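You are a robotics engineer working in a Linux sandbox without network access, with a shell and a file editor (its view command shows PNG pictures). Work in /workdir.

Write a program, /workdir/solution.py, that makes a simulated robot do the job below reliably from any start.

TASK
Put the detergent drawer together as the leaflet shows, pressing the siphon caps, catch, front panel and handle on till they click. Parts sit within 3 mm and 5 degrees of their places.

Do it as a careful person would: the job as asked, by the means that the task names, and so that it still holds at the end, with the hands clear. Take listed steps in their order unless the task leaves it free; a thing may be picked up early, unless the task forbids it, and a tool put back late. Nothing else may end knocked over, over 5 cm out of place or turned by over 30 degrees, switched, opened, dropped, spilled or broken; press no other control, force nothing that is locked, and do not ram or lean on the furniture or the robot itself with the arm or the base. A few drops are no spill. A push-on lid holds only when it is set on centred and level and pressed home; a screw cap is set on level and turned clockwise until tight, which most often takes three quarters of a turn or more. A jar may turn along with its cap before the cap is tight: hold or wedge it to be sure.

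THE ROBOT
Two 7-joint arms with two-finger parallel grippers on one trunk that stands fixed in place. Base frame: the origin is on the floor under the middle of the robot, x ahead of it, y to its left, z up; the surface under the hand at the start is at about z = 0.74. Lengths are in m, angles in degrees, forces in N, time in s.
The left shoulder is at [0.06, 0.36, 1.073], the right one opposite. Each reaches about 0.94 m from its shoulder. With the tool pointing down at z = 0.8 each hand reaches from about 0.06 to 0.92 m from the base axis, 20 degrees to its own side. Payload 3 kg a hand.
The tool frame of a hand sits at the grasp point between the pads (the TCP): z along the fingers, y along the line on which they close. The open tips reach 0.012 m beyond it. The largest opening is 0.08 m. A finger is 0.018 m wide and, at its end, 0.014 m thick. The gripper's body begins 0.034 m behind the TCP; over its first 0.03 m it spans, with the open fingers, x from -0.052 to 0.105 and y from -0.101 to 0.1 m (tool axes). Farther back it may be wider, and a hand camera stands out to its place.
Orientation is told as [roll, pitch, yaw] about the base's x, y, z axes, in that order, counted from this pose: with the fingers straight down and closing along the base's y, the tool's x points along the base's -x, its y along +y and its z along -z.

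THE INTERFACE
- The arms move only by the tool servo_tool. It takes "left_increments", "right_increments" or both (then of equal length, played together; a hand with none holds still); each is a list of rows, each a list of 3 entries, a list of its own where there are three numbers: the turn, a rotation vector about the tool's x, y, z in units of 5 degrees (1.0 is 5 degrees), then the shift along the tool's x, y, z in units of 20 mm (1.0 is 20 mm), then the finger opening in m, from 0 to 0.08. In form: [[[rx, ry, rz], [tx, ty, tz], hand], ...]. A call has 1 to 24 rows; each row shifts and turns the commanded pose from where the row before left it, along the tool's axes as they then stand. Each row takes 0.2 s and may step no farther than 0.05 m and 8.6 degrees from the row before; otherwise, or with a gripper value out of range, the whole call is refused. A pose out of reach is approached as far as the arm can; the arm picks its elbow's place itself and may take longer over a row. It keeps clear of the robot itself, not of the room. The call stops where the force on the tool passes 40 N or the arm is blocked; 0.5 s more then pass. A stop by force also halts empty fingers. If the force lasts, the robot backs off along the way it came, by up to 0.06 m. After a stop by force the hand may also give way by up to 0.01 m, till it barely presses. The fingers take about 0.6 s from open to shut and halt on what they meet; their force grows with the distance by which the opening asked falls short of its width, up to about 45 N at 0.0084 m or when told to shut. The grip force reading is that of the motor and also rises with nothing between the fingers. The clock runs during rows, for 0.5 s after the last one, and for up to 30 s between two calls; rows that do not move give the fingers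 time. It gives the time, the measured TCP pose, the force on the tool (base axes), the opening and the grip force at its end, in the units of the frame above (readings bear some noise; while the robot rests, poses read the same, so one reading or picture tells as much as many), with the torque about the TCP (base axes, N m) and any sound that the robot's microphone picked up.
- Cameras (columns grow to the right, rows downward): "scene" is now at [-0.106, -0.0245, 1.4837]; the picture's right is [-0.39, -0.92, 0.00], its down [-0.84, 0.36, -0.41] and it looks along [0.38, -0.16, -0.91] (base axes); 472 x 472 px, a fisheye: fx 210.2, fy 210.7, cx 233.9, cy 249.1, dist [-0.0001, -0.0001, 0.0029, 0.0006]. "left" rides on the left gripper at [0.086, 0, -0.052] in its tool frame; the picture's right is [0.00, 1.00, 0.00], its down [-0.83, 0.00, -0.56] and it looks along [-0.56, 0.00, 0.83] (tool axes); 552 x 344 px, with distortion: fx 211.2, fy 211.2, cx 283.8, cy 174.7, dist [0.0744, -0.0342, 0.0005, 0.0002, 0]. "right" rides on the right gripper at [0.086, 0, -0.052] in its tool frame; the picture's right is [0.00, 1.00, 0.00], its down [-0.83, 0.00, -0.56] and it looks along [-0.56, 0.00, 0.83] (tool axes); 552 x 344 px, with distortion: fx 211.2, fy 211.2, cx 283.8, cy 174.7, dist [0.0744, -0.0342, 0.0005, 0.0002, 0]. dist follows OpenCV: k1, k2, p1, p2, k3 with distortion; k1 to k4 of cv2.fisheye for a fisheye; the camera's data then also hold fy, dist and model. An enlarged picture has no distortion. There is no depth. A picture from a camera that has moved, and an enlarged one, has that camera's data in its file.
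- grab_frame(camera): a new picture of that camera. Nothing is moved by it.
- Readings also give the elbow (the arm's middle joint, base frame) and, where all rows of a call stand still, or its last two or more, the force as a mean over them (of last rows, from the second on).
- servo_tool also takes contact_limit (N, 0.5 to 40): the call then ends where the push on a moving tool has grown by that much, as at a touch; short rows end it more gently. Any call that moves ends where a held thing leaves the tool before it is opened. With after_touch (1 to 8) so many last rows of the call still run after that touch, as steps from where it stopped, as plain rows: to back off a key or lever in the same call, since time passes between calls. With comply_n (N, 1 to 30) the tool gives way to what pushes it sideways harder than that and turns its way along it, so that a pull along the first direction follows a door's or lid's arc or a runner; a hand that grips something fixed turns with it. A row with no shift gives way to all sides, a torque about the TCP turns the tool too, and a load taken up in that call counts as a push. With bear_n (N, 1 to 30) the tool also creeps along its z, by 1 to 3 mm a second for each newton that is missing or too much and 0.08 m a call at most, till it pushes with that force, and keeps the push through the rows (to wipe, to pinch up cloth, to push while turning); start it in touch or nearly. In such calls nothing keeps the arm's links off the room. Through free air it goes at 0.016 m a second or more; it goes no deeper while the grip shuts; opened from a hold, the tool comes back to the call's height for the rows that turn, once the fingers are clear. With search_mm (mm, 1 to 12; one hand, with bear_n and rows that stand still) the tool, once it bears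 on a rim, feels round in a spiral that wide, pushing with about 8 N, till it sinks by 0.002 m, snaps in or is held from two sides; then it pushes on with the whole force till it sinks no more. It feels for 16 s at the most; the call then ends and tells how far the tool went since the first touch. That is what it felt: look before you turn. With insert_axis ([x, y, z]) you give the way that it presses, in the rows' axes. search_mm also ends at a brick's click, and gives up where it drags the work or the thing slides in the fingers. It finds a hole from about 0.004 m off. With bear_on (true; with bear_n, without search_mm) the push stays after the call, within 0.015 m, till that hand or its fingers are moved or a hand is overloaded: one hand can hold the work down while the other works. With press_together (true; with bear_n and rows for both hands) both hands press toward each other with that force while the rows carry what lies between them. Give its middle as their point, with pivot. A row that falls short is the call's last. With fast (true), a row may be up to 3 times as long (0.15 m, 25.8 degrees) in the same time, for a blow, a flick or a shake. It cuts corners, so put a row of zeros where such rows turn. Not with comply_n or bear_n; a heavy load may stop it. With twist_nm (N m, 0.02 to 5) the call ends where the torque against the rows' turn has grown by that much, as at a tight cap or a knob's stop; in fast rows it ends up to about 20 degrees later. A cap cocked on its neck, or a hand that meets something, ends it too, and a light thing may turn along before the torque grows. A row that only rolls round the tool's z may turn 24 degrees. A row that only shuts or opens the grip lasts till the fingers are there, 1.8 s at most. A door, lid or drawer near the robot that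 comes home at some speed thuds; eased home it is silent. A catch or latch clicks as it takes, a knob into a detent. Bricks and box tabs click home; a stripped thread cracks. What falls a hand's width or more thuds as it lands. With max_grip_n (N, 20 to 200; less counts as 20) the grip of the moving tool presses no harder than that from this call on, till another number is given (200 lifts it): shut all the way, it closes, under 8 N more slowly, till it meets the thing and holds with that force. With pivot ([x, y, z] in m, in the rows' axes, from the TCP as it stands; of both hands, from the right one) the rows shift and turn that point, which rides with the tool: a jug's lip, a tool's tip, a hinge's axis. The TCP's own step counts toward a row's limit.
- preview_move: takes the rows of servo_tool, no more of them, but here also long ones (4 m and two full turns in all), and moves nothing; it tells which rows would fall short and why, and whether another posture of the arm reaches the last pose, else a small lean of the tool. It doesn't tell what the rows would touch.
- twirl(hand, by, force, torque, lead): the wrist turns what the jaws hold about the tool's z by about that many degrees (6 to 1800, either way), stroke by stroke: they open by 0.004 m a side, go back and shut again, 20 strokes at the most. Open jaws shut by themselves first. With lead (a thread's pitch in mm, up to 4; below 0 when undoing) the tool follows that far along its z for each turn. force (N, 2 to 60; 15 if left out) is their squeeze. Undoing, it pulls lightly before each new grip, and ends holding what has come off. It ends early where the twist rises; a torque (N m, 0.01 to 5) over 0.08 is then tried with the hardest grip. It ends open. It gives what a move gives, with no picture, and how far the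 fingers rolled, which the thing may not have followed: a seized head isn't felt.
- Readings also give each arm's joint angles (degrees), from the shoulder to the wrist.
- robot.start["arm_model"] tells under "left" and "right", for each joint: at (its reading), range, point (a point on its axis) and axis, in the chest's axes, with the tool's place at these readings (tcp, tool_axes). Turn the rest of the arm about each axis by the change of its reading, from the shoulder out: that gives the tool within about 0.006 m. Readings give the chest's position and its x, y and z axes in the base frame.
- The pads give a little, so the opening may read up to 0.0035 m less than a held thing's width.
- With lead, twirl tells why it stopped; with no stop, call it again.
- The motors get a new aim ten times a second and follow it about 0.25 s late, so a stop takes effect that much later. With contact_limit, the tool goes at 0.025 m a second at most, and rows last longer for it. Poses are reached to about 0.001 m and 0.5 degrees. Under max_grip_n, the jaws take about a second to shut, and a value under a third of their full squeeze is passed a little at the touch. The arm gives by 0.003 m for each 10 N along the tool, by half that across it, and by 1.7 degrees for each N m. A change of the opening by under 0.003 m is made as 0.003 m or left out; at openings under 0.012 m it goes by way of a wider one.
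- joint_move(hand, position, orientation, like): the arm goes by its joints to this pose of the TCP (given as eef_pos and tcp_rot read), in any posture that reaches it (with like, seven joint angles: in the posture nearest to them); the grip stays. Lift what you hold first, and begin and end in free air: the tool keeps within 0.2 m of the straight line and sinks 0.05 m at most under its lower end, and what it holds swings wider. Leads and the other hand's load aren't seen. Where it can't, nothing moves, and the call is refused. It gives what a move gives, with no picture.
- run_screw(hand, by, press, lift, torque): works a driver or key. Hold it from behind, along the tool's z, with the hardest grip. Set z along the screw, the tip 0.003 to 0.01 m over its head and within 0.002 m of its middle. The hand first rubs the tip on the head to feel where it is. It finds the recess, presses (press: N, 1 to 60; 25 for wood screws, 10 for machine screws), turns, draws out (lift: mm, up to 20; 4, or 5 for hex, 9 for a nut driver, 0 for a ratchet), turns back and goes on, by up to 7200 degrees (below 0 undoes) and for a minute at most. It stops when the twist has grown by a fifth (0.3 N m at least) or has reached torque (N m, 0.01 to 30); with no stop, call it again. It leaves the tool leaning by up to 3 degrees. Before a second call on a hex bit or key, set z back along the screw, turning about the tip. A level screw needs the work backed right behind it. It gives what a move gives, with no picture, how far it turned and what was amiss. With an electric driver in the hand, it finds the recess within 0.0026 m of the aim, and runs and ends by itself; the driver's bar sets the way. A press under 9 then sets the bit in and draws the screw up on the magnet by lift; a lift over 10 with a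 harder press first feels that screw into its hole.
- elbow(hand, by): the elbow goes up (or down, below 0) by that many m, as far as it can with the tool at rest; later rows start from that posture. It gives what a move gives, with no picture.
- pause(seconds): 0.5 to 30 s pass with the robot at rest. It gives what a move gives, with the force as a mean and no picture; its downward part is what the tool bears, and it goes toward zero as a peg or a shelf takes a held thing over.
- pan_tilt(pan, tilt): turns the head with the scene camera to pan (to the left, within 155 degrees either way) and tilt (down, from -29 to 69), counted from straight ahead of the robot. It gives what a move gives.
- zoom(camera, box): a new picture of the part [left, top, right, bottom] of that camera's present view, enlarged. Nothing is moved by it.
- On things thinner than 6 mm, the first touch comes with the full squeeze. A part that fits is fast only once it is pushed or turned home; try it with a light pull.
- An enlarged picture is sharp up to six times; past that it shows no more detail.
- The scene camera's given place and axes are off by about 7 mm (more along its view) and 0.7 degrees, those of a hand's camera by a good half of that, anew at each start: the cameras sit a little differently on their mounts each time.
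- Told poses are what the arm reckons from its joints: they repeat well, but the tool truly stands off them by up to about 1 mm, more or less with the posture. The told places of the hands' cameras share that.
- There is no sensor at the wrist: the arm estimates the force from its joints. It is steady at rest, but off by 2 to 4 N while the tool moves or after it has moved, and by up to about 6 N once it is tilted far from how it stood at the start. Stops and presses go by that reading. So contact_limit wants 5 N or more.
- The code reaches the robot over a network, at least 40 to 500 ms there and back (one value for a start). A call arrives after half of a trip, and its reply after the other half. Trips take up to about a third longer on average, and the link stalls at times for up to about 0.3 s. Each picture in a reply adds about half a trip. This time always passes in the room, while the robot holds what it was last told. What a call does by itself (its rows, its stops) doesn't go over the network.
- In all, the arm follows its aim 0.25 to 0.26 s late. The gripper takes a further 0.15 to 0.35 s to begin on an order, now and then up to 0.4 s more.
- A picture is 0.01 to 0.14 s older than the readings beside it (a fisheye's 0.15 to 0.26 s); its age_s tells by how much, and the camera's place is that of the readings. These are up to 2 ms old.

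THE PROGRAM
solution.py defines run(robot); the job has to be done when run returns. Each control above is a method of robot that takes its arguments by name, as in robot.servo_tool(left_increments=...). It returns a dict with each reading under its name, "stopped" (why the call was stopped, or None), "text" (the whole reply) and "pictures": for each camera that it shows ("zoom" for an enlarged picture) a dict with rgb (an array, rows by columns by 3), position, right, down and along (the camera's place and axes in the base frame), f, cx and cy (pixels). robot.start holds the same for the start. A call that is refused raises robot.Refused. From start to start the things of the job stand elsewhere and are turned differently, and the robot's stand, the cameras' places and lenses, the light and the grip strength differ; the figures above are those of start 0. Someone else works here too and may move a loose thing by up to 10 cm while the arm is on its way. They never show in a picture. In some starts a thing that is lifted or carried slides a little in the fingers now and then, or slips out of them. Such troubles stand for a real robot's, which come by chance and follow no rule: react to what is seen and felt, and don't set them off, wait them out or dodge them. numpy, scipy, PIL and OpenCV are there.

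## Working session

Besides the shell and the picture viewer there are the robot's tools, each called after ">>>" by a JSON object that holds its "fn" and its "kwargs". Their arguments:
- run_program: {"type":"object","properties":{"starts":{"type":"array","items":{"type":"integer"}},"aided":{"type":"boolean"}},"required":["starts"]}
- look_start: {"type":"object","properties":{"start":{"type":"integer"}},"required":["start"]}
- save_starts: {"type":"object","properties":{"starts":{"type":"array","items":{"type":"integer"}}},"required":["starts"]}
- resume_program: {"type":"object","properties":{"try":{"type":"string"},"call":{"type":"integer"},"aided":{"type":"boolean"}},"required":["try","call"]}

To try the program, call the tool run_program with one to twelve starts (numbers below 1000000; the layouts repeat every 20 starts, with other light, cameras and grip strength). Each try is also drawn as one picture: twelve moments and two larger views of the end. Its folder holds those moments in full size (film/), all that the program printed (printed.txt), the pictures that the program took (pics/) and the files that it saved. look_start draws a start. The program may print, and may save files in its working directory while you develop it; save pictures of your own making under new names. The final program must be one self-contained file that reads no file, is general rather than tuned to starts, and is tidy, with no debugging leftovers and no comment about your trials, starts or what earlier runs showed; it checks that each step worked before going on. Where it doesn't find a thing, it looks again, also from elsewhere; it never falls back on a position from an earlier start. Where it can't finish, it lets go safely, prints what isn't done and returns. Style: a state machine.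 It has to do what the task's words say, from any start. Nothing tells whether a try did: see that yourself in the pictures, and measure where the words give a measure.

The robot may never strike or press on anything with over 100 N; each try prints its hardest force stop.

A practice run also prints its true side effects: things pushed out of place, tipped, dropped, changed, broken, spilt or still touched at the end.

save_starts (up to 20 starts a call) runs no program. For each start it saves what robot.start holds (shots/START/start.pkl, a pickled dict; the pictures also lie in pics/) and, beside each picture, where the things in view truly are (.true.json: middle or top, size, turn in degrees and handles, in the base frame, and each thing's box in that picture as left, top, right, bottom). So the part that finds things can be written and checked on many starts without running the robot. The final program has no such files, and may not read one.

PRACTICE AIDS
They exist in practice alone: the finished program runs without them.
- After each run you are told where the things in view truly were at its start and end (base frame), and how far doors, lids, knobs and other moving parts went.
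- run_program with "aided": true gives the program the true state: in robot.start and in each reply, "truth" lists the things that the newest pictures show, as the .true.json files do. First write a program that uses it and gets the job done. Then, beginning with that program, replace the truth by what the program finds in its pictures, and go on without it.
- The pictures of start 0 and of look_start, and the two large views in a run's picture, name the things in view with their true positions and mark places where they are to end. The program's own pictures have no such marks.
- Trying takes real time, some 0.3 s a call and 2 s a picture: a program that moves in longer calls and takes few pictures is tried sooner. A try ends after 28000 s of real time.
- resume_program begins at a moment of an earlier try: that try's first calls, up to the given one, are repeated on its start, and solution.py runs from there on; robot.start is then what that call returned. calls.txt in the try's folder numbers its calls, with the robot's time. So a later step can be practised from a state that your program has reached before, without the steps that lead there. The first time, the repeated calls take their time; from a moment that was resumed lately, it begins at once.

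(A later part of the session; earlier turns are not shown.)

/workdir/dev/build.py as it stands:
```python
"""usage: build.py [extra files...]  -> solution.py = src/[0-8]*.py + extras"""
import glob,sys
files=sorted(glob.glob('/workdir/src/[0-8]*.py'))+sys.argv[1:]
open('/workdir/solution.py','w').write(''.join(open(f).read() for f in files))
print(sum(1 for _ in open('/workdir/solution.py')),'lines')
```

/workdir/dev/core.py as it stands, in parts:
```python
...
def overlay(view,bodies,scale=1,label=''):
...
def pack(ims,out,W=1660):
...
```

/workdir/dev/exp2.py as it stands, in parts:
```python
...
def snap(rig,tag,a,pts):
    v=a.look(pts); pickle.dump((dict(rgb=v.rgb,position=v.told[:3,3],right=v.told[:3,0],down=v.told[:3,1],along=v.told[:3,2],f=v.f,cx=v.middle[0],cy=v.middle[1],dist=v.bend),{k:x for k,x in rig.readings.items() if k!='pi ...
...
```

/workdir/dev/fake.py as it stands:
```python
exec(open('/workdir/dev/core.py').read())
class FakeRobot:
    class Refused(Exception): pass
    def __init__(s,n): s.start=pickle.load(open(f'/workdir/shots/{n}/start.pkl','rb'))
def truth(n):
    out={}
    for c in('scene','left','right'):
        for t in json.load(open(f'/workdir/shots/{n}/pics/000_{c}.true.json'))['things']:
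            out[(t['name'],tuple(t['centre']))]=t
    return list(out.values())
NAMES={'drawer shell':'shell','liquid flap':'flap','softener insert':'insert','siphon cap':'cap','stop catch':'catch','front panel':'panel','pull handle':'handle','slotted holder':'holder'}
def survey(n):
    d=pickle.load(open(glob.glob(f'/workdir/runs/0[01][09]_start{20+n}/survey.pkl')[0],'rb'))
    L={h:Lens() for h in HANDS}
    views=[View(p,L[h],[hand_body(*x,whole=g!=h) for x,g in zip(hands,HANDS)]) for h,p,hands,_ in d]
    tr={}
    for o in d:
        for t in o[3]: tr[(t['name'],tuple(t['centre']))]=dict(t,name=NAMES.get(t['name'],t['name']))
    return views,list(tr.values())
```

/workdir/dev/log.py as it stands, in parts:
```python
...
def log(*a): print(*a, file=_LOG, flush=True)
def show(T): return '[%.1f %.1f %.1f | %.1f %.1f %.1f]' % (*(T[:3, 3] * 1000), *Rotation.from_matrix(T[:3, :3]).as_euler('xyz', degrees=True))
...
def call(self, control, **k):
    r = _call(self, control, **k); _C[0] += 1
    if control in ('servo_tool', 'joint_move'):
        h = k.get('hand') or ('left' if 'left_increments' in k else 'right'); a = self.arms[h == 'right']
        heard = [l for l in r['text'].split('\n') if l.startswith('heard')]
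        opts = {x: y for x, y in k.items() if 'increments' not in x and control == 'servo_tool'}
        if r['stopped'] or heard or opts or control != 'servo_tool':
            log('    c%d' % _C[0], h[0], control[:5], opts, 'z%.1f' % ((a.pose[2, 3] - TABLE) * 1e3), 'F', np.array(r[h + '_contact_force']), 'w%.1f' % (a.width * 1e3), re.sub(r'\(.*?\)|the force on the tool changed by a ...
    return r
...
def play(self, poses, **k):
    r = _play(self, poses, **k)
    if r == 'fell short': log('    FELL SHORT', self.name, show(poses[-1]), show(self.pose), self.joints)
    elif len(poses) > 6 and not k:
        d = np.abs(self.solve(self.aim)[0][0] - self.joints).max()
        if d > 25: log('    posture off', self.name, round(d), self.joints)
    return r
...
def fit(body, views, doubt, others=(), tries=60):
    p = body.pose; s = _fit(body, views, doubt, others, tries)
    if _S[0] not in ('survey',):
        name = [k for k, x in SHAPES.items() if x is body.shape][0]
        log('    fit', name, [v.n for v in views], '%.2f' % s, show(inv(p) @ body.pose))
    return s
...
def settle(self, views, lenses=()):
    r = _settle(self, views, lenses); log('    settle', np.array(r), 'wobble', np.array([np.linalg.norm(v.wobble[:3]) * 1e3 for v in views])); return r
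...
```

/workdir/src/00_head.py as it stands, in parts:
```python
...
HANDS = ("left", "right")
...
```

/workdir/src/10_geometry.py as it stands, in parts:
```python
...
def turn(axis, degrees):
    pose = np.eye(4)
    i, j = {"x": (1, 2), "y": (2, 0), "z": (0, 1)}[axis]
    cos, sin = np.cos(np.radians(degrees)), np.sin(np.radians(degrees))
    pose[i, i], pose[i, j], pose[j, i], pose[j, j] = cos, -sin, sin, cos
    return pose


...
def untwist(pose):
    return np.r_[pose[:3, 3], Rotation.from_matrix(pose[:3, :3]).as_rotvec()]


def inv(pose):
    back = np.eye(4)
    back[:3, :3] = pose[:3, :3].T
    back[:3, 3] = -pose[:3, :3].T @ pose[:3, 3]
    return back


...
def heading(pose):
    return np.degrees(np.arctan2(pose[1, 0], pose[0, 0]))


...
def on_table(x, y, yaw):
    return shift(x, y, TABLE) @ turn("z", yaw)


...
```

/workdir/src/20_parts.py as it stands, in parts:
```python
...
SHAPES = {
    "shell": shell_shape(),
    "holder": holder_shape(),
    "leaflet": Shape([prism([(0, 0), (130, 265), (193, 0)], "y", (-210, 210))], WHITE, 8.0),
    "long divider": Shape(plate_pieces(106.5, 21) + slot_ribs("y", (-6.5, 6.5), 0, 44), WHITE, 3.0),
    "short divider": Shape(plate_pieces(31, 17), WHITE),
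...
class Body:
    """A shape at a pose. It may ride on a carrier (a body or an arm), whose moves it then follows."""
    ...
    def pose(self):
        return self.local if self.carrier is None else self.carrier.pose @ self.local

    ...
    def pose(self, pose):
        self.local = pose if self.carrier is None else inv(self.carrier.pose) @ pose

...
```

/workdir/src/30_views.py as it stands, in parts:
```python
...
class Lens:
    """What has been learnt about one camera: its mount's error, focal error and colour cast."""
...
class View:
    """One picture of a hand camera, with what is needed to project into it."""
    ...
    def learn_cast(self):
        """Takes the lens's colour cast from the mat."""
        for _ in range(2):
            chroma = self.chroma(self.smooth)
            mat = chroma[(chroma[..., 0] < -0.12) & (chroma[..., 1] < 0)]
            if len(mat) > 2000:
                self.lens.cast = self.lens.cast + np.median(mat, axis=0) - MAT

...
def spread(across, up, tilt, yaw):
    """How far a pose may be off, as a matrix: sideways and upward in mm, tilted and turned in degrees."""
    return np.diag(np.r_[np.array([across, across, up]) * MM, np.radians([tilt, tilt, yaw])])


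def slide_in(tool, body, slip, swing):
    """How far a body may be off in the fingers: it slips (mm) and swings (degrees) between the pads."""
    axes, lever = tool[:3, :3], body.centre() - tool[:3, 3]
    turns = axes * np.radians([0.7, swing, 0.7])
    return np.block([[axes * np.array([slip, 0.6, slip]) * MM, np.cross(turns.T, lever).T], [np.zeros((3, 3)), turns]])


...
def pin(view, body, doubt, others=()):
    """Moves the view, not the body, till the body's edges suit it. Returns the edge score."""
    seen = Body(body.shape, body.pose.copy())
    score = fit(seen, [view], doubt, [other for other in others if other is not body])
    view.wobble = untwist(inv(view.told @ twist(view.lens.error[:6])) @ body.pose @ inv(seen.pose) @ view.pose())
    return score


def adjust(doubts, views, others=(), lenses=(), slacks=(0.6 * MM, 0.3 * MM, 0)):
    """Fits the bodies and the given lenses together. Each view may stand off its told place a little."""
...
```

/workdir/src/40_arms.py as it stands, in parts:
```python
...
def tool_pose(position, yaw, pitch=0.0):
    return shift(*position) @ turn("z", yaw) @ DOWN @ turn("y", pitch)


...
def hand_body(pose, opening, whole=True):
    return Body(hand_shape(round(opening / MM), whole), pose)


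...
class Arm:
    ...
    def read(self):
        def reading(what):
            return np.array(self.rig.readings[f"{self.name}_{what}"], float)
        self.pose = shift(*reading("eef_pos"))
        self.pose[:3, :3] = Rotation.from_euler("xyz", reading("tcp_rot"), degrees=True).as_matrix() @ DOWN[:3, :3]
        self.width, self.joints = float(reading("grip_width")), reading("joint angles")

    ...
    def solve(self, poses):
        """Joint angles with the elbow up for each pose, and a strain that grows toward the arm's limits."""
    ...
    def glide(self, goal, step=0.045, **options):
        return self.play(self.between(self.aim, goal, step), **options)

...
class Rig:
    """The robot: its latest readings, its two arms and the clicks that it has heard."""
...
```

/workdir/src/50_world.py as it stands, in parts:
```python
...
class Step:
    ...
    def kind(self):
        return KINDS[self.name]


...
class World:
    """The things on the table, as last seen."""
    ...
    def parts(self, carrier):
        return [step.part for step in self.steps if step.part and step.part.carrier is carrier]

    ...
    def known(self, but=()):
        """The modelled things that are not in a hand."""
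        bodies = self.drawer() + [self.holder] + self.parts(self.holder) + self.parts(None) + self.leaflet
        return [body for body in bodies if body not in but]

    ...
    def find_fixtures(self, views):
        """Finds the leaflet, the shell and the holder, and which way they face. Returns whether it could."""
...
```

```bash
cd /workdir; wc -l runs/012_start1/log.txt; cut -c1-200 runs/012_start1/log.txt | head -190
```

```text
382 runs/012_start1/log.txt
SURVEY long divider c0 t0 v0
    settle [0.37 0.35 0.36 0.34] wobble [0.53 0.11 0.55 0.08]
    posture off left 42 [   1.7   38.9   41.3  105.5  -42.4   34.6 -153.2]
    posture off left 34 [-55.4 -32.2  32.4 148.8  18.9  60.6 -36.5]
    settle [0.37 0.34 0.34 0.33 0.43 0.5  0.43 0.45] wobble [0.61 0.65 0.32 0.45 1.03 1.21 0.21 1.04]
    lens [array([ 3.44,  1.  , -0.43,  0.41, -0.08, -0.49]), array([ 1.36, -1.87,  3.46, -0.19,  0.31,  0.13])] shell [549.6 -47.2 737.4 | 0.0 0.0 -91.6] [[542, -309], [477, -235], [588, -228], [501, 
    cpu 9
PLAN long divider c19 t44 v8
    move left long divider seat pick [577.1 219.9 808.8 | 180.0 -1.2 74.7] cost 0.0
APPROACH long divider c19 t44 v8
    posture off left 47 [-31.7  24.3  46.1 128.8 -31.2  37.9 -67.8]
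    fit holder [9] 0.71 [1.8 0.4 0.1 | -0.1 -0.1 -0.4]
    fit long divider [9] 0.75 [-0.8 -0.2 0.1 | 0.1 -0.2 0.3]
GRASP long divider c21 t50 v9
    c23 l servo {'contact_limit': 8} z69.3 F [-0.4 -0.5 -3. ] w15.5 
LIFT long divider c24 t56 v9
CARRY long divider c25 t58 v9
    posture off left 28 [ 14.5  36.2  28.4 105.4 -24.   43.9  53.8]
ALIGN long divider c27 t66 v9
    fit shell [10] 0.55 [-1.4 1.0 1.1 | -0.2 0.1 -0.1]
    fit shell [12] 0.43 [0.4 -2.1 -0.7 | 0.2 -0.1 0.0]
    fit long divider [11, 12] 0.44 [-0.4 0.4 0.8 | -0.2 -1.2 -0.4]
    fit long divider [11, 12] 0.45 [-0.4 0.4 0.9 | -0.2 -1.2 -0.4]
    in hand [2.0 0.5 -0.6 | 0.5 -1.4 0.7] shell [550.4 -46.0 738.7 | -0.0 0.1 -91.8]
INSERT long divider c31 t70 v12
    c33 l servo {'contact_limit': 8} z63.2 F [-1.8  1.7 -1.3] w2.3 stopped in row 23 : ; the commanded pose now lies on the row's line, as far along as the tool got
    part at [1.7 0.3 1.2 | -0.1 -0.2 0.1]
LET_GO long divider c33 t77 v12
CHECK long divider c35 t80 v12
    fit shell [13] 0.49 [-1.4 1.4 -0.1 | 0.0 0.0 0.8]
    fit long divider [13] 0.63 [0.3 0.1 3.8 | -0.4 -0.6 0.0]
PUSH long divider c37 t81 v13
    c41 l servo {'contact_limit': 8} z78.2 F [-1.7 -0.5 -0.6] w0.0 stopped in row 13 : ; the commanded pose now lies on the row's line, as far along as the tool got
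CHECK long divider c42 t90 v13
    fit shell [14] 0.48 [-0.0 0.2 -0.1 | -0.0 -0.1 -0.0]
    fit long divider [14] 0.58 [0.1 0.1 4.3 | -0.5 -0.5 0.0]
PUSH long divider c44 t92 v14
    c49 l servo {'contact_limit': 8} z77.8 F [-3.5 -1.1  4.1] w0.0 
CHECK long divider c50 t101 v14
    fit shell [15] 0.48 [0.0 0.1 0.0 | 0.1 0.0 0.0]
    fit long divider [15] 0.62 [0.2 0.1 3.8 | -0.6 -0.7 0.0]
PUSH long divider c52 t102 v15
    c55 l servo {'contact_limit': 8} z78.2 F [-2.4  0.6 -1.1] w0.0 stopped in row 13 : ; the commanded pose now lies on the row's line, as far along as the tool got
CHECK long divider c56 t110 v15
    fit shell [16] 0.48 [0.2 -0.0 -0.1 | -0.0 -0.0 -0.0]
    fit long divider [16] 0.62 [0.1 0.1 4.1 | -0.6 -0.5 0.0]
PUSH long divider c58 t112 v16
    c63 l servo {'contact_limit': 8} z78.0 F [-3.8  0.4  5.6] w0.0 
CHECK long divider c64 t122 v16
    fit shell [17] 0.48 [-0.2 -0.1 0.2 | -0.0 0.0 0.0]
    fit long divider [17] 0.63 [0.2 0.1 2.3 | -0.5 -0.5 0.1]
PLAN flap c66 t123 v17
    move left flap seat pick [539.6 288.2 809.9 | -179.7 -1.5 73.9] cost 0.2
APPROACH flap c66 t123 v17
    posture off left 51 [-42.1  15.7  48.5 139.5 -25.3  32.3 -78.8]
    fit holder [18] 0.60 [-0.9 -0.2 -0.0 | -0.1 -0.6 0.4]
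    fit flap [18] 0.48 [-0.2 -0.1 0.0 | 0.1 0.0 0.2]
GRASP flap c68 t128 v18
    c70 l servo {'contact_limit': 8} z68.6 F [-2.   1.6 -0.2] w15.3 
LIFT flap c71 t133 v18
CARRY flap c72 t135 v18
    posture off left 43 [ -3.5  36.2  43.5 110.4 -33.5  47.  -32.9]
ALIGN flap c73 t138 v18
    fit shell [19] 0.45 [1.0 -0.5 -0.5 | 0.0 -0.2 0.0]
    fit shell [21] 0.42 [-0.3 -0.0 0.1 | 0.1 -0.1 -0.0]
    fit flap [20, 21] 0.56 [-0.8 -0.4 0.2 | -0.2 -1.1 -0.1]
    fit flap [20, 21] 0.57 [-0.8 -0.5 0.2 | -0.2 -1.2 -0.2]
    in hand [2.8 -0.3 -1.0 | 0.3 -1.3 0.3] shell [551.7 -45.6 738.2 | 0.1 0.0 -90.9]
INSERT flap c77 t142 v21
    c80 l servo {'contact_limit': 8} z73.1 F [-2.3  0.1 -1.8] w2.3 
    c81 l servo {'contact_limit': 8} z63.0 F [-3.1  0.5 -1.4] w2.3 stopped in row 6 : ; the commanded pose now lies on the row's line, as far along as the tool got
    part at [1.5 -0.0 1.9 | -0.1 0.0 -0.2]
LET_GO flap c81 t151 v21
CHECK flap c83 t154 v21
    fit shell [22] 0.48 [1.1 0.1 0.1 | -0.1 -0.0 -0.0]
    fit flap [22] 0.70 [-0.2 0.2 2.1 | -0.1 0.3 0.0]
PLAN short divider c85 t155 v22
    move right short divider seat pick [509.3 178.5 807.9 | 179.3 0.9 -105.6] cost 0.2
APPROACH short divider c85 t155 v22
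    fit holder [23] 0.58 [-1.1 -0.0 -0.6 | -0.0 -0.7 0.1]
    fit short divider [23] 0.71 [-0.5 -0.2 0.1 | 0.5 -0.0 0.5]
GRASP short divider c88 t163 v23
    c91 r servo {'contact_limit': 8} z67.9 F [ 0.  -0.7  0.3] w15.0 
LIFT short divider c92 t169 v23
CARRY short divider c93 t171 v23
ALIGN short divider c94 t174 v23
    fit shell [24] 0.49 [-0.3 -0.6 -0.6 | 0.0 0.1 0.0]
    posture off left 90 [-17.7 -46.5  88.8 137.1  56.5  60.3  33.9]
    fit shell [26] 0.41 [-2.0 1.1 0.4 | -0.1 0.2 0.2]
    fit short divider [25, 26] 0.47 [0.2 -0.2 1.3 | 0.4 -0.3 -0.1]
    fit short divider [25, 26] 0.47 [0.2 -0.3 1.4 | 0.3 -0.3 -0.1]
    in hand [-0.1 0.6 -1.4 | 0.6 0.3 0.3] shell [551.3 -46.1 737.7 | 0.1 0.0 -90.9]
INSERT short divider c98 t178 v26
    c100 r servo {'contact_limit': 8} z75.9 F [-0.7 -0.8  0.4] w2.3 
    c101 r servo {'contact_limit': 8} z61.8 F [-1.2  0.1 -0.3] w2.3 stopped in row 7 : ; the commanded pose now lies on the row's line, as far along as the tool got
    part at [-0.6 -0.2 1.6 | 0.1 -0.1 0.1]
LET_GO short divider c101 t187 v26
CHECK short divider c103 t190 v26
    fit shell [27] 0.44 [-0.2 -0.0 -0.0 | -0.1 0.2 -0.0]
    fit short divider [27] 0.71 [0.1 -0.0 -0.8 | 0.3 -0.1 0.1]
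PLAN cap c105 t192 v27
    move right cap seat pick [542.0 -309.0 773.0 | 180.0 0.0 120.0] cost 0.2
APPROACH cap c105 t192 v27
    fit cap [28] 0.50 [1.4 -1.8 -0.1 | -0.0 -0.0 0.0]
    fit cap [28] 0.25 [2.0 0.1 -0.9 | 0.0 -5.3 -0.5]
    fit cap [28] 0.22 [0.7 0.7 0.0 | -0.0 0.0 -0.2]
    fit cap [28] 0.21 [-3.4 -0.0 0.3 | -0.0 -0.5 -0.0]
GRASP cap c107 t198 v28
    c110 r servo {'contact_limit': 8} z33.0 F [-0.8  0.8 -0.5] w32.6 
LIFT cap c111 t204 v28
CARRY cap c112 t206 v28
ALIGN cap c114 t212 v28
    fit shell [29] 0.42 [0.2 -0.4 -0.1 | 0.3 0.0 -0.0]
    posture off left 97 [-45.  -37.5  97.4 139.4  52.8  49.2  -6.5]
    fit shell [31] 0.55 [-0.9 2.1 0.3 | -0.1 0.1 0.1]
    fit cap [30, 31] 0.66 [1.5 -0.4 -1.1 | 0.3 -0.2 0.0]
    fit cap [30, 31] 0.67 [1.5 -0.3 -1.1 | 0.6 -0.0 0.0]
    in hand [-1.5 0.9 1.3 | 0.2 -0.1 -0.2] shell [550.7 -46.1 737.5 | 0.2 0.3 -90.8]
INSERT cap c118 t214 v31
    c121 r servo {'contact_limit': 8} z46.2 F [-0.6 -0.1 -0.7] w19.2 
    c122 r servo {'contact_limit': 8} z41.3 F [-1.  -0.9  1.7] w19.2 stopped in row 4 : ; the commanded pose now lies on the row's line, as far along as the tool got
    part at [-0.0 -0.4 2.4 | -0.3 0.1 -0.1]
PRESS cap c122 t223 v31
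    c123 r servo {'contact_limit': 16} z41.2 F [ 0.2 -0.8  3.8] w19.2 stopped in row 7 : ; the commanded pose now lies on the row's line, as far along as the tool got
    c125 r servo {'contact_limit': 24} z40.1 F [-0.6 -2.2  3.3] w19.2 stopped in row 11 : ; the commanded pose now lies on the row's line, as far along as the tool got heard: snap
    part at [0.2 0.2 1.4 | 0.1 -0.0 0.4]
LET_GO cap c126 t230 v31
CHECK cap c128 t233 v31
    fit shell [32] 0.45 [-0.5 -0.0 -0.0 | -0.2 0.1 -0.1]
    fit cap [32] 0.44 [0.0 0.2 -0.6 | 0.5 0.4 -0.0]
PLAN cap c130 t234 v32
    move left cap seat pick [477.0 -235.0 773.0 | 180.0 0.0 -150.0] cost 0.2
APPROACH cap c130 t234 v32
    posture off left 140 [-85.3 -69.4 119.5  77.4  61.2  68.1  58.6]
    fit cap [33] 0.61 [2.0 1.1 0.0 | 0.0 -0.0 0.3]
    fit cap [33] 0.25 [0.6 0.0 -0.3 | 0.0 -2.3 -0.2]
    fit cap [33] 0.28 [1.0 -0.4 -0.0 | -0.0 0.0 1.2]
    fit cap [33] 0.20 [3.4 -0.0 0.2 | -0.0 -2.2 -0.2]
GRASP cap c133 t241 v33
    c136 l servo {'contact_limit': 8} z33.6 F [-2.9  0.4 -1.3] w32.6 
LIFT cap c137 t247 v33
CARRY cap c138 t249 v33
    posture off left 130 [-84.  -50.  124.  106.5  51.6  53.7 -45.7]
ALIGN cap c139 t253 v33
    fit shell [34] 0.48 [0.7 1.1 1.2 | 0.1 -0.4 -0.1]
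    fit shell [36] 0.40 [-2.9 -0.1 -1.8 | 0.0 0.8 -0.0]
    fit cap [35, 36] 0.58 [-1.1 0.1 -0.5 | -0.3 0.6 0.0]
    fit cap [35, 36] 0.58 [-1.1 0.0 -0.5 | -0.3 0.7 0.0]
    in hand [0.6 0.5 0.9 | 0.0 0.5 -0.2] shell [551.9 -46.3 738.9 | 0.2 -0.0 -91.1]
INSERT cap c143 t257 v36
    c145 l servo {'contact_limit': 8} z46.2 F [-2.3 -1.3 -1.7] w19.4 
    c146 l servo {'contact_limit': 8} z41.5 F [-2.2  1.6 -0.6] w19.4 stopped in row 4 : ; the commanded pose now lies on the row's line, as far along as the tool got
    part at [0.8 1.2 1.9 | -0.0 -0.3 -0.3]
PRESS cap c146 t265 v36
    c147 l servo {'contact_limit': 16} z41.6 F [-1.7  1.1  0.7] w19.4 stopped in row 7 : ; the commanded pose now lies on the row's line, as far along as the tool got
    c149 l servo {'contact_limit': 24} z40.6 F [-1.4  0.9 -0.8] w19.4 stopped in row 11 : ; the commanded pose now lies on the row's line, as far along as the tool got heard: snap
    part at [0.9 0.6 1.0 | -0.0 -0.2 -0.3]
LET_GO cap c150 t271 v36
CHECK cap c152 t274 v36
    fit shell [37] 0.50 [0.5 -0.6 0.2 | 0.0 0.0 -0.0]
    fit cap [37] 0.39 [-0.0 0.5 0.9 | -0.3 0.4 0.0]
PLAN insert c154 t276 v37
    move right insert seat pick [588.0 -228.0 801.0 | 180.0 0.0 -15.0] cost 0.0
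APPROACH insert c154 t276 v37
    posture off left 51 [-71.9 -39.   47.  147.4  30.7  65.  -46.5]
    fit insert [38] 0.67 [-0.8 7.3 -0.3 | -0.2 -0.0 -2.4]
    fit insert [38] 0.25 [-0.1 -2.4 -2.4 | 2.2 0.1 -0.1]
    fit insert [38] 0.22 [-0.3 -0.3 -6.1 | -12.0 0.1 0.4]
    fit insert [38] 0.08 [0.1 -1.9 1.1 | -2.5 -0.0 0.1]
GRASP insert c157 t284 v38
    c161 r servo {'contact_limit': 8} z61.2 F [-0.1  0.5  1.4] w16.0 
LIFT insert c162 t291 v38
CARRY insert c163 t293 v38
ALIGN insert c165 t300 v38
    fit shell [39] 0.51 [0.7 0.7 -0.4 | -0.1 -0.6 -0.2]
    posture off left 120 [-98.9 -19.2 119.9 132.6  26.1  40.5 -98.3]
    fit shell [41] 0.62 [-0.0 -0.4 -1.4 | 0.1 0.2 0.4]
    fit insert [40, 41] 0.62 [-1.3 0.8 0.5 | 0.1 0.5 -0.1]
    fit insert [40, 41] 0.62 [-1.3 0.8 0.5 | 0.1 0.5 -0.1]
    in hand [-0.7 0.8 0.4 | -0.1 -0.1 -0.1] shell [552.1 -47.2 738.1 | 0.0 -0.3 -91.2]
INSERT insert c169 t304 v41
    c171 r servo {'contact_limit': 8} z74.7 F [-1.3  0.   0.1] w3.2 
    c172 r servo {'contact_limit': 8} z64.8 F [-0.3 -0.1  1. ] w3.2 stopped in row 6 : ; the commanded pose now lies on the row's line, as far along as the tool got
    part at [0.6 0.2 1.2 | -0.1 0.1 0.1]
LET_GO insert c172 t313 v41
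CHECK insert c174 t316 v41
    fit shell [42] 0.56 [0.3 -0.1 0.1 | 0.0 -0.2 0.1]
    fit insert [42] 0.59 [0.0 0.1 6.3 | 0.6 0.2 0.0]
PUSH insert c176 t318 v42
    c179 r servo {'contact_limit': 8} z76.1 F [ 0.  -0.6  0.4] w0.0 stopped in row 13 : ; the commanded pose now lies on the row's line, as far along as the tool got
```

View /workdir/runs/012_start1/film.png

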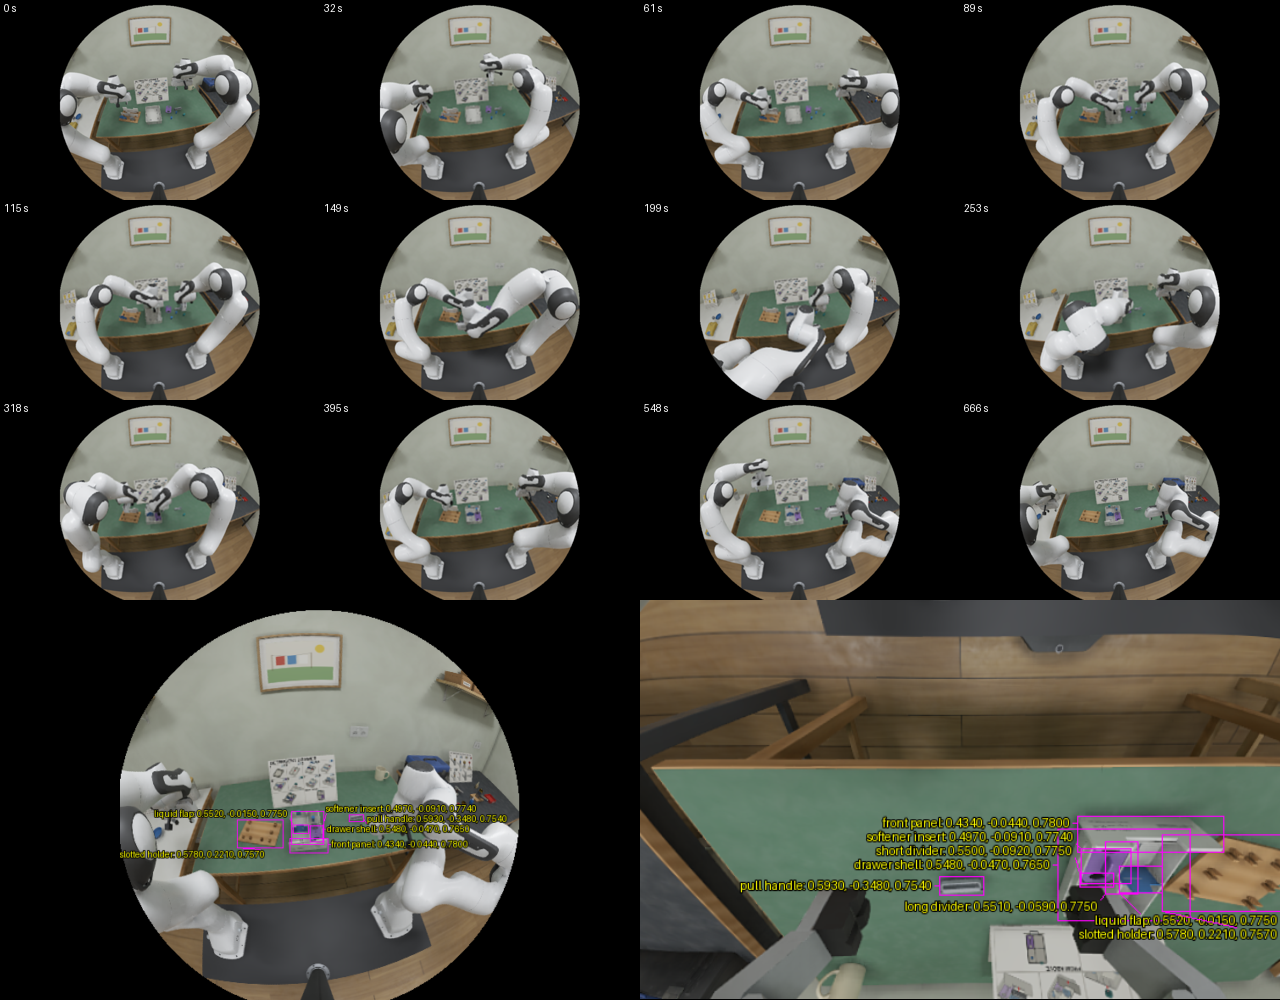

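```bash
cd /workdir && sed -i 's/|the force on the tool changed by as much as was asked/|the force on the tool changed by as much as was asked|; the commanded pose now lies.*?got/' dev/log.py; sed -n '191,$p' runs/012_start1/log.txt | sed "s/; the commanded pose now lies.*got//" | grep -v 'settle\|posture\|fit shell' | cut -c1-150 | head -100; tail -1 runs/012_start1/log.txt
```

```text
CHECK insert c180 t325 v42
    fit insert [43] 0.59 [-0.1 0.2 6.4 | 0.5 0.3 -0.0]
PUSH insert c182 t327 v43
    c186 r servo {'contact_limit': 8} z76.1 F [-0.2 -0.6  1.3] w0.0 stopped in row 13 : 
CHECK insert c187 t336 v43
    fit insert [44] 0.63 [-1.8 0.0 1.2 | -0.9 1.7 0.1]
PLAN catch c189 t338 v44
    move right catch seat pick [501.1 -389.8 767.0 | 180.0 0.0 120.0] cost 0.5
APPROACH catch c189 t338 v44
    fit catch [45] 0.53 [-2.2 0.0 -0.1 | -0.0 0.0 3.1]
    fit catch [45] 0.37 [0.1 -0.8 0.5 | -3.5 -0.0 -0.0]
    fit catch [45] 0.38 [0.1 -1.0 0.9 | -4.0 0.0 -0.0]
    fit catch [45] 0.19 [0.0 6.6 0.7 | 10.5 0.0 -0.0]
GRASP catch c191 t341 v45
    c195 r servo {'contact_limit': 8} z26.1 F [-0.6 -0.3  0.5] w27.9 
LIFT catch c196 t348 v45
CARRY catch c197 t350 v45
ALIGN catch c199 t356 v45
    fit catch [47, 48] 0.51 [-1.8 -0.8 -0.7 | -0.1 1.0 -0.3]
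    fit catch [47, 48] 0.51 [-1.9 -0.8 -0.8 | -0.1 1.4 -0.3]
    in hand [-1.1 0.9 0.3 | 0.1 -1.2 0.1] shell [550.4 -47.4 737.9 | 0.2 -0.2 -91.0]
INSERT catch c203 t361 v48
    c205 r servo {'contact_limit': 8} z61.8 F [-1.5 -0.5  1.3] w15.3 stopped in row 18 : 
    part at [-0.7 0.9 3.4 | 0.0 0.2 -0.1]
PRESS catch c205 t366 v48
    c206 r servo {'contact_limit': 16} z62.0 F [-1.2 -1.4  1.3] w15.3 stopped in row 7 : 
    c208 r servo {'contact_limit': 24} z60.5 F [-0.4  0.2  3.5] w15.3 stopped in row 11 :  heard: snap
    part at [-0.6 1.0 2.4 | -0.1 0.3 -0.2]
LET_GO catch c209 t373 v48
CHECK catch c211 t376 v48
    fit catch [49] 0.49 [-0.3 -0.0 -0.1 | -0.3 0.2 0.1]
PLAN panel c213 t378 v49
    move left panel seat pick [631.7 208.2 801.2 | -179.7 0.7 74.8] cost 0.2
APPROACH panel c213 t378 v49
    fit holder [50] 0.73 [0.6 -1.0 -0.1 | 0.1 0.2 -0.2]
    fit panel [50] 0.61 [1.2 0.1 0.1 | 0.3 0.1 0.1]
GRASP panel c215 t383 v50
    c218 l servo {'contact_limit': 8} z60.8 F [-1.8 -0.3 -1.5] w18.6 
LIFT panel c219 t389 v50
CARRY panel c220 t391 v50
ALIGN panel c222 t398 v50
    FELL SHORT right [178.3 -46.3 965.1 | 180.0 0.0 180.0] [243.0 -333.4 1038.5 | -179.9 0.1 179.9] [ 47.9 -91.  -33.2 174.  -33.6  96.   44.7]
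    fit panel [52] 0.58 [0.3 -0.2 0.9 | -0.1 0.4 -0.3]
    fit panel [52] 0.57 [1.7 -0.2 0.4 | -0.1 0.3 -0.2]
    in hand [0.1 -0.2 -1.3 | -0.1 0.5 0.2] shell [551.3 -47.2 738.8 | 0.1 0.0 -91.3]
INSERT panel c225 t402 v52
    c228 l servo {'contact_limit': 8} z68.2 F [-1.8 -0.5 -2.5] w6.5 
    c229 l servo {'contact_limit': 8} z63.5 F [-0.4 -0.5 -2.3] w6.5 
    part at [0.3 0.1 11.2 | 0.2 0.2 0.2]
LET_GO panel c229 t410 v52
PUSH panel c231 t412 v52
    c235 l servo {'contact_limit': 8} z69.6 F [-0.9 -0.6 -1.1] w0.0 stopped in row 12 : 
    c236 l servo {'contact_limit': 16} z68.5 F [-3.4  0.9 -0.3] w0.0 stopped in row 7 :  heard: snap
CHECK panel c238 t423 v52
    fit panel [53] 0.74 [-0.1 0.5 1.0 | 0.4 0.1 0.1]
PLAN handle c240 t424 v53
    move right handle seat pick [593.5 -347.5 765.0 | 180.0 0.0 -90.0] cost 0.2
APPROACH handle c240 t424 v53
    FELL SHORT right [593.5 -347.5 825.0 | -180.0 0.0 -90.0] [243.3 -333.6 1039.4 | -179.9 0.1 179.9] [ 47.9 -90.8 -33.1 173.8 -33.4  96.   44.6]
SURVEY handle c241 t426 v53
    FELL SHORT right [620.0 -220.0 1080.0 | 180.0 -25.0 180.0] [243.2 -333.7 1039.4 | -179.9 0.1 179.9] [ 47.9 -90.8 -33.1 173.8 -33.4  96.   44.6]
    FELL SHORT right [700.0 -280.0 1080.0 | -180.0 -15.0 -110.0] [243.3 -333.6 1039.4 | -179.9 0.1 179.9] [ 47.9 -90.8 -33.1 173.8 -33.4  95.9  44.6]
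    lens [array([ 3.44,  1.  , -0.43,  0.41, -0.08, -0.49]), array([ 1.36, -1.87,  3.46, -0.19,  0.31,  0.13])] shell [551.4 -46.6 737.6 | 0.1 -0.4 -9
PLAN handle c249 t436 v57
SURVEY handle c249 t436 v57
    FELL SHORT right [620.0 -220.0 1080.0 | 180.0 -25.0 180.0] [243.2 -333.7 1039.4 | -179.9 0.1 179.9] [ 47.8 -90.8 -33.1 173.8 -33.4  95.9  44.5]
    FELL SHORT right [700.0 -280.0 1080.0 | -180.0 -15.0 -110.0] [243.3 -333.6 1039.4 | -179.9 0.1 179.9] [ 47.8 -90.8 -33.  173.8 -33.4  95.9  44.5]
    lens [array([ 3.44,  1.  , -0.43,  0.41, -0.08, -0.49]), array([ 1.36, -1.87,  3.46, -0.19,  0.31,  0.13])] shell [551.4 -46.6 737.7 | 0.0 -0.4 -9
PLAN handle c257 t453 v61
    move right handle seat pick [591.4 -347.0 765.0 | 180.0 0.0 -90.0] cost 0.2
APPROACH handle c257 t453 v61
    FELL SHORT right [591.4 -347.0 825.0 | -180.0 0.0 -90.0] [243.3 -333.6 1039.4 | -179.9 0.1 179.9] [ 47.8 -90.8 -33.  173.8 -33.4  95.9  44.5]
SURVEY handle c258 t460 v61
    FELL SHORT right [620.0 -220.0 1080.0 | 180.0 -25.0 180.0] [243.3 -333.6 1039.4 | -179.9 0.1 179.9] [ 47.8 -90.8 -33.  173.8 -33.4  95.9  44.5]
    FELL SHORT right [700.0 -280.0 1080.0 | -180.0 -15.0 -110.0] [243.3 -333.6 1039.4 | -179.9 0.1 179.9] [ 47.8 -90.7 -33.  173.8 -33.4  95.9  44.5]
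    lens [array([ 3.44,  1.  , -0.43,  0.41, -0.08, -0.49]), array([ 1.36, -1.87,  3.46, -0.19,  0.31,  0.13])] shell [551.4 -46.7 737.8 | 0.0 -0.4 -9
PLAN handle c266 t469 v65
SURVEY handle c266 t469 v65
    FELL SHORT right [620.0 -220.0 1080.0 | 180.0 -25.0 180.0] [243.3 -333.6 1039.4 | -179.9 0.1 179.9] [ 47.8 -90.7 -33.  173.8 -33.3  95.9  44.5]
    FELL SHORT right [700.0 -280.0 1080.0 | -180.0 -15.0 -110.0] [243.2 -333.7 1039.4 | -179.9 0.1 179.9] [ 47.8 -90.7 -33.  173.8 -33.3  95.9  44.5]
    lens [array([ 3.44,  1.  , -0.43,  0.41, -0.08, -0.49]), array([ 1.36, -1.87,  3.46, -0.19,  0.31,  0.13])] shell [551.3 -46.6 737.6 | 0.0 -0.4 -9
PLAN handle c274 t486 v69
SURVEY handle c274 t486 v69
    FELL SHORT right [620.0 -220.0 1080.0 | 180.0 -25.0 180.0] [243.3 -333.6 1039.4 | -179.9 0.1 179.9] [ 47.7 -90.7 -33.  173.8 -33.3  95.9  44.5]
    FELL SHORT right [700.0 -280.0 1080.0 | -180.0 -15.0 -110.0] [243.3 -333.6 1039.4 | -179.9 0.1 179.9] [ 47.7 -90.7 -33.  173.8 -33.3  95.9  44.4]
    lens [array([ 3.44,  1.  , -0.43,  0.41, -0.08, -0.49]), array([ 1.36, -1.87,  3.46, -0.19,  0.31,  0.13])] shell [551.5 -46.7 737.7 | 0.0 -0.4 -9
PLAN handle c282 t504 v73
SURVEY handle c282 t504 v73
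    FELL SHORT right [620.0 -220.0 1080.0 | 180.0 -25.0 180.0] [243.2 -333.7 1039.4 | -179.9 0.1 179.9] [ 47.7 -90.7 -33.  173.8 -33.3  95.8  44.4]
    FELL SHORT right [700.0 -280.0 1080.0 | -180.0 -15.0 -110.0] [243.2 -333.7 1039.4 | -179.9 0.1 179.9] [ 47.7 -90.7 -33.  173.8 -33.3  95.8  44.4]
    lens [array([ 3.44,  1.  , -0.43,  0.41, -0.08, -0.49]), array([ 1.36, -1.87,  3.46, -0.19,  0.31,  0.13])] shell [551.7 -46.7 737.6 | 0.1 -0.4 -9
PLAN handle c290 t520 v77
    move right handle seat pick [591.4 -347.0 765.0 | 180.0 0.0 -90.0] cost 0.2
APPROACH handle c290 t520 v77
    FELL SHORT right [591.4 -347.0 825.0 | -180.0 0.0 -90.0] [243.2 -333.7 1039.4 | -179.9 0.1 179.9] [ 47.7 -90.7 -33.  173.8 -33.3  95.8  44.4]
SURVEY handle c291 t528 v77
    FELL SHORT right [620.0 -220.0 1080.0 | 180.0 -25.0 180.0] [243.3 -333.6 1039.4 | -179.9 0.1 179.9] [ 47.7 -90.7 -33.  173.8 -33.3  95.8  44.4]
    FELL SHORT right [700.0 -280.0 1080.0 | -180.0 -15.0 -110.0] [243.3 -333.6 1039.4 | -179.9 0.1 179.9] [ 47.7 -90.7 -32.9 173.8 -33.3  95.8  44.4]
    lens [array([ 3.44,  1.  , -0.43,  0.41, -0.08, -0.49]), array([ 1.36, -1.87,  3.46, -0.19,  0.31,  0.13])] shell [551.4 -46.7 737.7 | 0.0 -0.4 -9
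PLAN handle c299 t537 v81
END t666 calls 358 views 109 cpu 113 real 825
```

```bash
cd /workdir
cat > dev/exp5.py <<'E'

def run(robot):
    np.set_printoptions(precision=1,suppress=True,linewidth=200)
    rig=Rig(robot); L,R=rig.arms; a=L
    def rep(t): print(t,'t%.1f'%rig.readings['t'],a.joints,'off %.0f'%np.abs(a.solve(a.aim)[0][0]-a.joints).max(),np.array(rig.readings['left_elbow'])*100,untwist(inv(a.aim)@a.pose)*1e3)
    def elbow(by=0.3):
        r=rig.call('elbow',hand='left',by=by); rep('elbow '+str(r['stopped']))
    def roll(d,step):
        n=int(np.ceil(abs(d)/step)); a.play([a.aim@turn('z',d*k/n) for k in range(1,n+1)]); rep('roll %d/%d'%(d,step))
    a.glide(tool_pose((0.58,0.2,0.93),0)); rep('go')
    elbow()
    roll(140,20); roll(-140,20); roll(140,8); roll(-140,8); roll(-90,20); elbow(); roll(90,20)
    a.glide(tool_pose((0.55,-0.05,0.93),0)); rep('go')
    elbow()
    a.glide(tool_pose((0.58,0.25,0.93),90)); rep('mixed'); elbow(); elbow()
    a.glide(tool_pose((0.55,-0.05,0.93),-170)); rep('mixed'); elbow()
    a.glide(a.parking); rep('park'); elbow()
    a.glide(tool_pose((0.5,0.3,0.93),30,-40)); rep('out'); elbow()
    a.glide(tool_pose((0.5,0.3,0.93),-90,50)); rep('side'); elbow()
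    a.glide(tool_pose((0.6,0.3,0.93),0,50)); rep('in'); elbow()
    a.glide(tool_pose((0.6,0.3,0.93),0,0)); rep('back'); elbow()
E
python3 dev/build.py dev/exp5.py
```

```text
1724 lines
```

>>> {"fn": "run_program", "kwargs": {"starts": [1], "aided": true}}

```text
start 1: the program ran to its end; ended at 58 s after 27 calls; force stops 0; side effects: none; picture: runs/013_start1/film.png
truly, at the start (base frame, m): drawer shell middle [0.546, -0.047, 0.765], turned -92.0 degrees; long divider middle [0.578, 0.221, 0.781], turned -15.0 degrees; short divider middle [0.51, 0.18, 0.781], turned -105.0 degrees; liquid flap middle [0.541, 0.291, 0.781], turned -105.0 degrees; softener insert middle [0.587, -0.227, 0.77], turned -108.0 degrees; siphon cap middle [0.542, -0.309, 0.756], turned -77.0 degrees; siphon cap middle [0.477, -0.235, 0.756], turned -81.0 degrees; stop catch middle [0.499, -0.39, 0.755], turned -56.0 degrees; front panel middle [0.635, 0.205, 0.788], turned -105.0 degrees; pull handle middle [0.593, -0.348, 0.754], turned -85.0 degrees; slotted holder middle [0.578, 0.221, 0.757], turned -105.0 degrees
truly, at the end (base frame, m): drawer shell middle [0.546, -0.047, 0.765], turned -92.0 degrees; long divider middle [0.578, 0.221, 0.781], turned -15.0 degrees; short divider middle [0.51, 0.18, 0.781], turned -105.0 degrees; liquid flap middle [0.541, 0.291, 0.781], turned -105.0 degrees; softener insert middle [0.587, -0.227, 0.77], turned -108.0 degrees; siphon cap middle [0.542, -0.309, 0.756], turned -77.0 degrees; siphon cap middle [0.477, -0.235, 0.756], turned -81.0 degrees; stop catch middle [0.499, -0.39, 0.755], turned -56.0 degrees; front panel middle [0.635, 0.205, 0.788], turned -105.0 degrees; pull handle middle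 [0.593, -0.348, 0.754], turned -85.0 degrees; slotted holder middle [0.578, 0.221, 0.757], turned -105.0 degrees
.3 -0.1  0.  -1.7  7. ]
roll -140/8 t14.2 [ 10.5  10.5   6.6 127.8  -2.   41.7  18.6] off 7 [ 19.4  32.5 136.9] [ 0.3  0.3 -0.1 -1.7  0.  -1.7]
roll -90/20 t15.8 [ 18.8  10.5  -1.7 127.7   0.2  41.9 107.5] off 2 [ 19.2  31.8 136.9] [-0.5  0.3 -0.1 -1.8 -3.5 -8.7]
elbow None t16.7 [ 18.7  10.5  -1.7 127.7   0.2  41.9 107.1] off 2 [ 19.2  31.8 136.9] [-0.6  0.3 -0.1 -1.7 -3.5 -1.7]
roll 90/20 t18.3 [ 10.4  10.5   6.7 127.8  -1.9  41.7  17.9] off 7 [ 19.4  32.5 136.9] [ 0.3  0.  -0.3  0.  -1.7  8.7]
go t20.1 [ 28.1  25.3  12.9 106.   -7.5  49.7  44.8] off 13 [ 23.5  24.6 132.4] [-0.3 -0.2  0.2 -5.2 -0.   0. ]
elbow None t21.0 [ 28.   25.2  13.  106.2  -7.4  49.4  44.6] off 13 [ 23.4  24.6 132.5] [-0.1 -0.3 -0.2  0.  -1.7  1.7]
mixed t24.0 [ 18.1   8.7  -6.3 130.4   1.7  40.9 100.8] off 6 [ 18.5  32.8 137.3] [-0.2  0.4  0.   0.   3.5 -3.5]
elbow None t24.9 [ 18.2   8.8  -6.2 130.4   1.6  40.9 100.8] off 6 [ 18.5  32.8 137.3] [ 0.4  0.4  0.2 -0.   1.7  0. ]
elbow None t25.8 [ 18.2   8.7  -6.3 130.4   1.6  40.9 100.8] off 6 [ 18.5  32.8 137.3] [ 0.4  0.4  0.2 -0.   1.7  0. ]
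mixed t33.9 [  10.5   28.7   32.7  105.5  -19.5   51.6 -118.1] off 33 [ 26.1  27.7 131.7] [-0.4 -0.1 -0.3  3.5  0.   7. ]
elbow None t35.1 [  22.    26.    19.7  106.   -11.1   50.  -123.1] off 20 [ 24.3  25.6 132.3] [-0.6  0.1 -0.3  1.7 -1.7  3.5]
park t40.3 [-18.5 -27.2  -2.8 149.5  -1.6  57.5 -20.3] off 3 [ -0.9  34.1 139.2] [ 0.1  0.7  0.1 -1.7 -3.5  1.7]
elbow None t41.2 [-18.4 -27.2  -2.7 149.5  -1.7  57.5 -20.3] off 3 [ -0.9  34.1 139.2] [ 0.   0.2  0.4 -3.5 -1.8  7. ]
out t43.2 [-66.2 -33.1  79.6 162.7 -29.4  -5.5  80.2] off 80 [  7.   18.1 134.6] [ 0.9  0.3  0.  -3.4 -3.5 -4. ]
elbow None t45.0 [-65.1 -22.9  71.4 155.  -78.5   3.4 118.6] off 73 [  8.9  23.8 137.4] [ 0.4  0.2  0.5  1.7 -0.   0. ]
side t49.0 [-35.2  17.1  61.2 133.2 -58.   81.5 -28.9] off 61 [ 20.9  37.6 136.3] [-0.6 -0.4 -0.2 -3.1 -0.   1.1]
elbow None t50.1 [-27.6  13.9  53.  133.5 -55.5  78.7 -30.6] off 53 [ 20.1  35.9 136.8] [-0.4 -0.3 -0.3 -2.7  0.   2.2]
in t53.9 [-19.1  46.7  33.5  78.9 -12.3 110.4  17.3] off 33 [ 33.7  40.8 124. ] [ 0.8 -0.8  1.1 -7.   0.   0. ]
elbow None t55.4 [ -2.5  41.9   9.9  79.2  -0.7 109.1   7.8] off 10 [ 33.2  35.7 125.4] [ 0.3 -0.3  0.8 -4.   0.   3.4]
back t57.4 [ -3.9  10.6  10.3 127.9  -2.6  41.9   8.2] off 10 [ 19.8  35.5 136.9] [ 0.2 -0.4 -0.4  3.5  1.7 -0. ]
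elbow None t58.2 [ -3.9  10.6  10.3 127.8  -2.6  42.    8.2] off 10 [ 19.9  35.5 136.9] [ 0.3 -0.7 -0.3  1.7  3.5 -0. ]
```

```bash
cd /workdir && cat > dev/replay.py <<'E'
exec(open('/workdir/dev/fake.py').read())
class FakeArm:
    def __init__(s,name,st): s.name=name; s.aim,s.opening,s.pose,s.width=st
def restore(snap,layout=None):
    w=World(); w.shell.pose=snap['shell']; w.holder.pose=snap['holder']; w.leaflet=[Body(SHAPES['leaflet'],p) for p in snap['leaflet']]
    w.arms={h:FakeArm(h,a) for h,a in zip(HANDS,snap['arms'])}
    w.lenses={h:Lens(*[x.copy() for x in l]) for h,l in zip(HANDS,snap['lens'])}
    car={None:None,'shell':w.shell,'holder':w.holder,**w.arms}
    for s,p,d in zip(w.steps,snap['parts'],snap['done']):
        s.part=p and Body(s.kind.shape,p[1],car[p[0]]); s.done=d
    return w
def load(run,n,lenses=None):
    d=pickle.load(open(glob.glob(f'/workdir/runs/{run}*/v{n:03d}.pkl')[0],'rb')); w=restore(d['before'])
    pic=dict(d['pic'],rgb=cv2.imdecode(d['pic']['rgb'],1))
    v=View(pic,(lenses or w.lenses)[d['hand']],[hand_body(a.pose,a.width,h!=d['hand']) for h,a in w.arms.items()])
    v.n,v.hand,v.state,v.truth,v.world,v.snap=n,d['hand'],d['state'],d['truth'],w,d['before']
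    return v
def everything(w): return w.known()+[s.part for s in w.steps if s.part and s.part not in w.known()]
E
cat > /tmp/c.py <<'E'
exec(open('/workdir/dev/replay.py').read())
L={h:Lens() for h in HANDS}
views=[load('012',n,L) for n in range(1,9)]
for v in views[:2]: v.learn_cast()
w=World(); w.find_fixtures(views[:4]); print(show(w.shell.pose))
for k in range(2):
    for b in(w.shell,w.holder): b.pose=on_table(*b.pose[:2,3],heading(b.pose))
    sc=w.settle(views[:4+4*k],list(L.values()))
    print(np.array(sc),np.array([np.linalg.norm(v.wobble[:3])*1e3 for v in views]),show(w.shell.pose),show(w.holder.pose),[np.r_[l.error[:3]*1e3,np.degrees(l.error[3:6]),l.error[6]*100] for l in L.values()])
pickle.dump({h:(l.error,l.cast) for h,l in L.items()},open('/tmp/L.pkl','wb'))
ims=[]
for n0 in (10,19,29,39,46):
    vs=[load('012',n,L) for n in range(n0,n0+3)]; w=vs[0].world; m=vs[0].snap['move']; arm=w.arms[m[0]]; part=w.steps[m[1]].part; B=everything(w)
    w.shell.pose=on_table(*w.shell.pose[:2,3],heading(w.shell.pose))
    s=fit(w.shell,vs[:1],spread(3,1,.15,1.5),B); s2=pin(vs[2],w.shell,spread(1.5,1.5,.2,.3),B)
    s3=fit(part,vs[1:],slide_in(arm.pose,part,1.5,2),B); vs[0].play=vs[1].play=.2
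    adjust({w.shell:spread(1,.4,.1,.5),part:slide_in(arm.pose,part,1,1)},vs,B)
    print(n0,'%.2f %.2f %.2f'%(s,s2,s3),show(w.shell.pose),'hand',show(part.local@m[2]),'wob',np.r_[vs[2].wobble[:3]*1e3,np.degrees(vs[2].wobble[3:])])
    if n0 in(10,29,46): ims+=[overlay(v,[w.shell,part]+w.parts(w.shell)) for v in vs]
pack(ims,'/tmp/a.png')
E
python3 /tmp/c.py
```

```text
[549.4 -48.8 737.3 | 0.27 -0.17 -91.96]
[0.37 0.35 0.36 0.34] [0.58 0.25 0.62 0.24 0.   0.   0.   0.  ] [549.9 -47.9 740.1 | -0.09 0.06 -91.45] [576.9 220.3 739.9 | 0.04 0.15 -105.10] [array([ 1.04,  3.03, -3.46,  0.58,  0.06, -0.59,  0.08]), array([ 3.47,  0.62,  0.81, -0.15,  0.09, -0.09, -0.04])]
[0.37 0.34 0.34 0.33 0.44 0.49 0.43 0.45] [0.44 0.67 0.3  0.44 0.92 1.13 0.31 0.98] [549.6 -47.0 740.1 | -0.01 0.07 -91.68] [577.7 221.5 739.9 | -0.01 0.10 -105.33] [array([ 3.72,  1.53, -2.86,  0.38, -0.15, -0.48,  0.04]), array([ 1.07, -1.29,  1.05, -0.24,  0.38,  0.17,  0.06])]
10 0.56 0.43 0.44 [549.6 -45.9 741.0 | -0.02 0.07 -91.81] hand [1.7 1.5 -2.7 | 0.43 -0.99 0.32] wob [-0.54  0.85  0.3  -0.06 -0.03  0.07]
19 0.45 0.42 0.56 [551.7 -44.8 740.5 | 0.06 -0.00 -90.92] hand [3.8 0.1 -2.8 | 0.40 -1.16 0.33] wob [ 0.13  0.02 -0.01  0.01  0.03 -0.  ]
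29 0.42 0.55 0.67 [550.8 -46.9 740.1 | 0.16 0.27 -90.86] hand [-0.5 1.1 0.2 | 0.05 0.15 -0.17] wob [-1.01 -0.14 -0.08  0.03 -0.14  0.04]
39 0.51 0.63 0.66 [551.3 -47.1 740.5 | 0.07 -0.06 -91.18] hand [-0.2 0.9 -2.0 | -0.11 -0.02 -0.14] wob [-0.16  0.22 -0.26 -0.05 -0.03  0.02]
46 0.61 0.50 0.54 [550.4 -47.9 740.1 | 0.04 -0.04 -91.06] hand [-0.6 0.9 -1.9 | 0.09 -0.91 -0.00] wob [-1.03 -0.09  0.3   0.03 -0.14  0.04]
```

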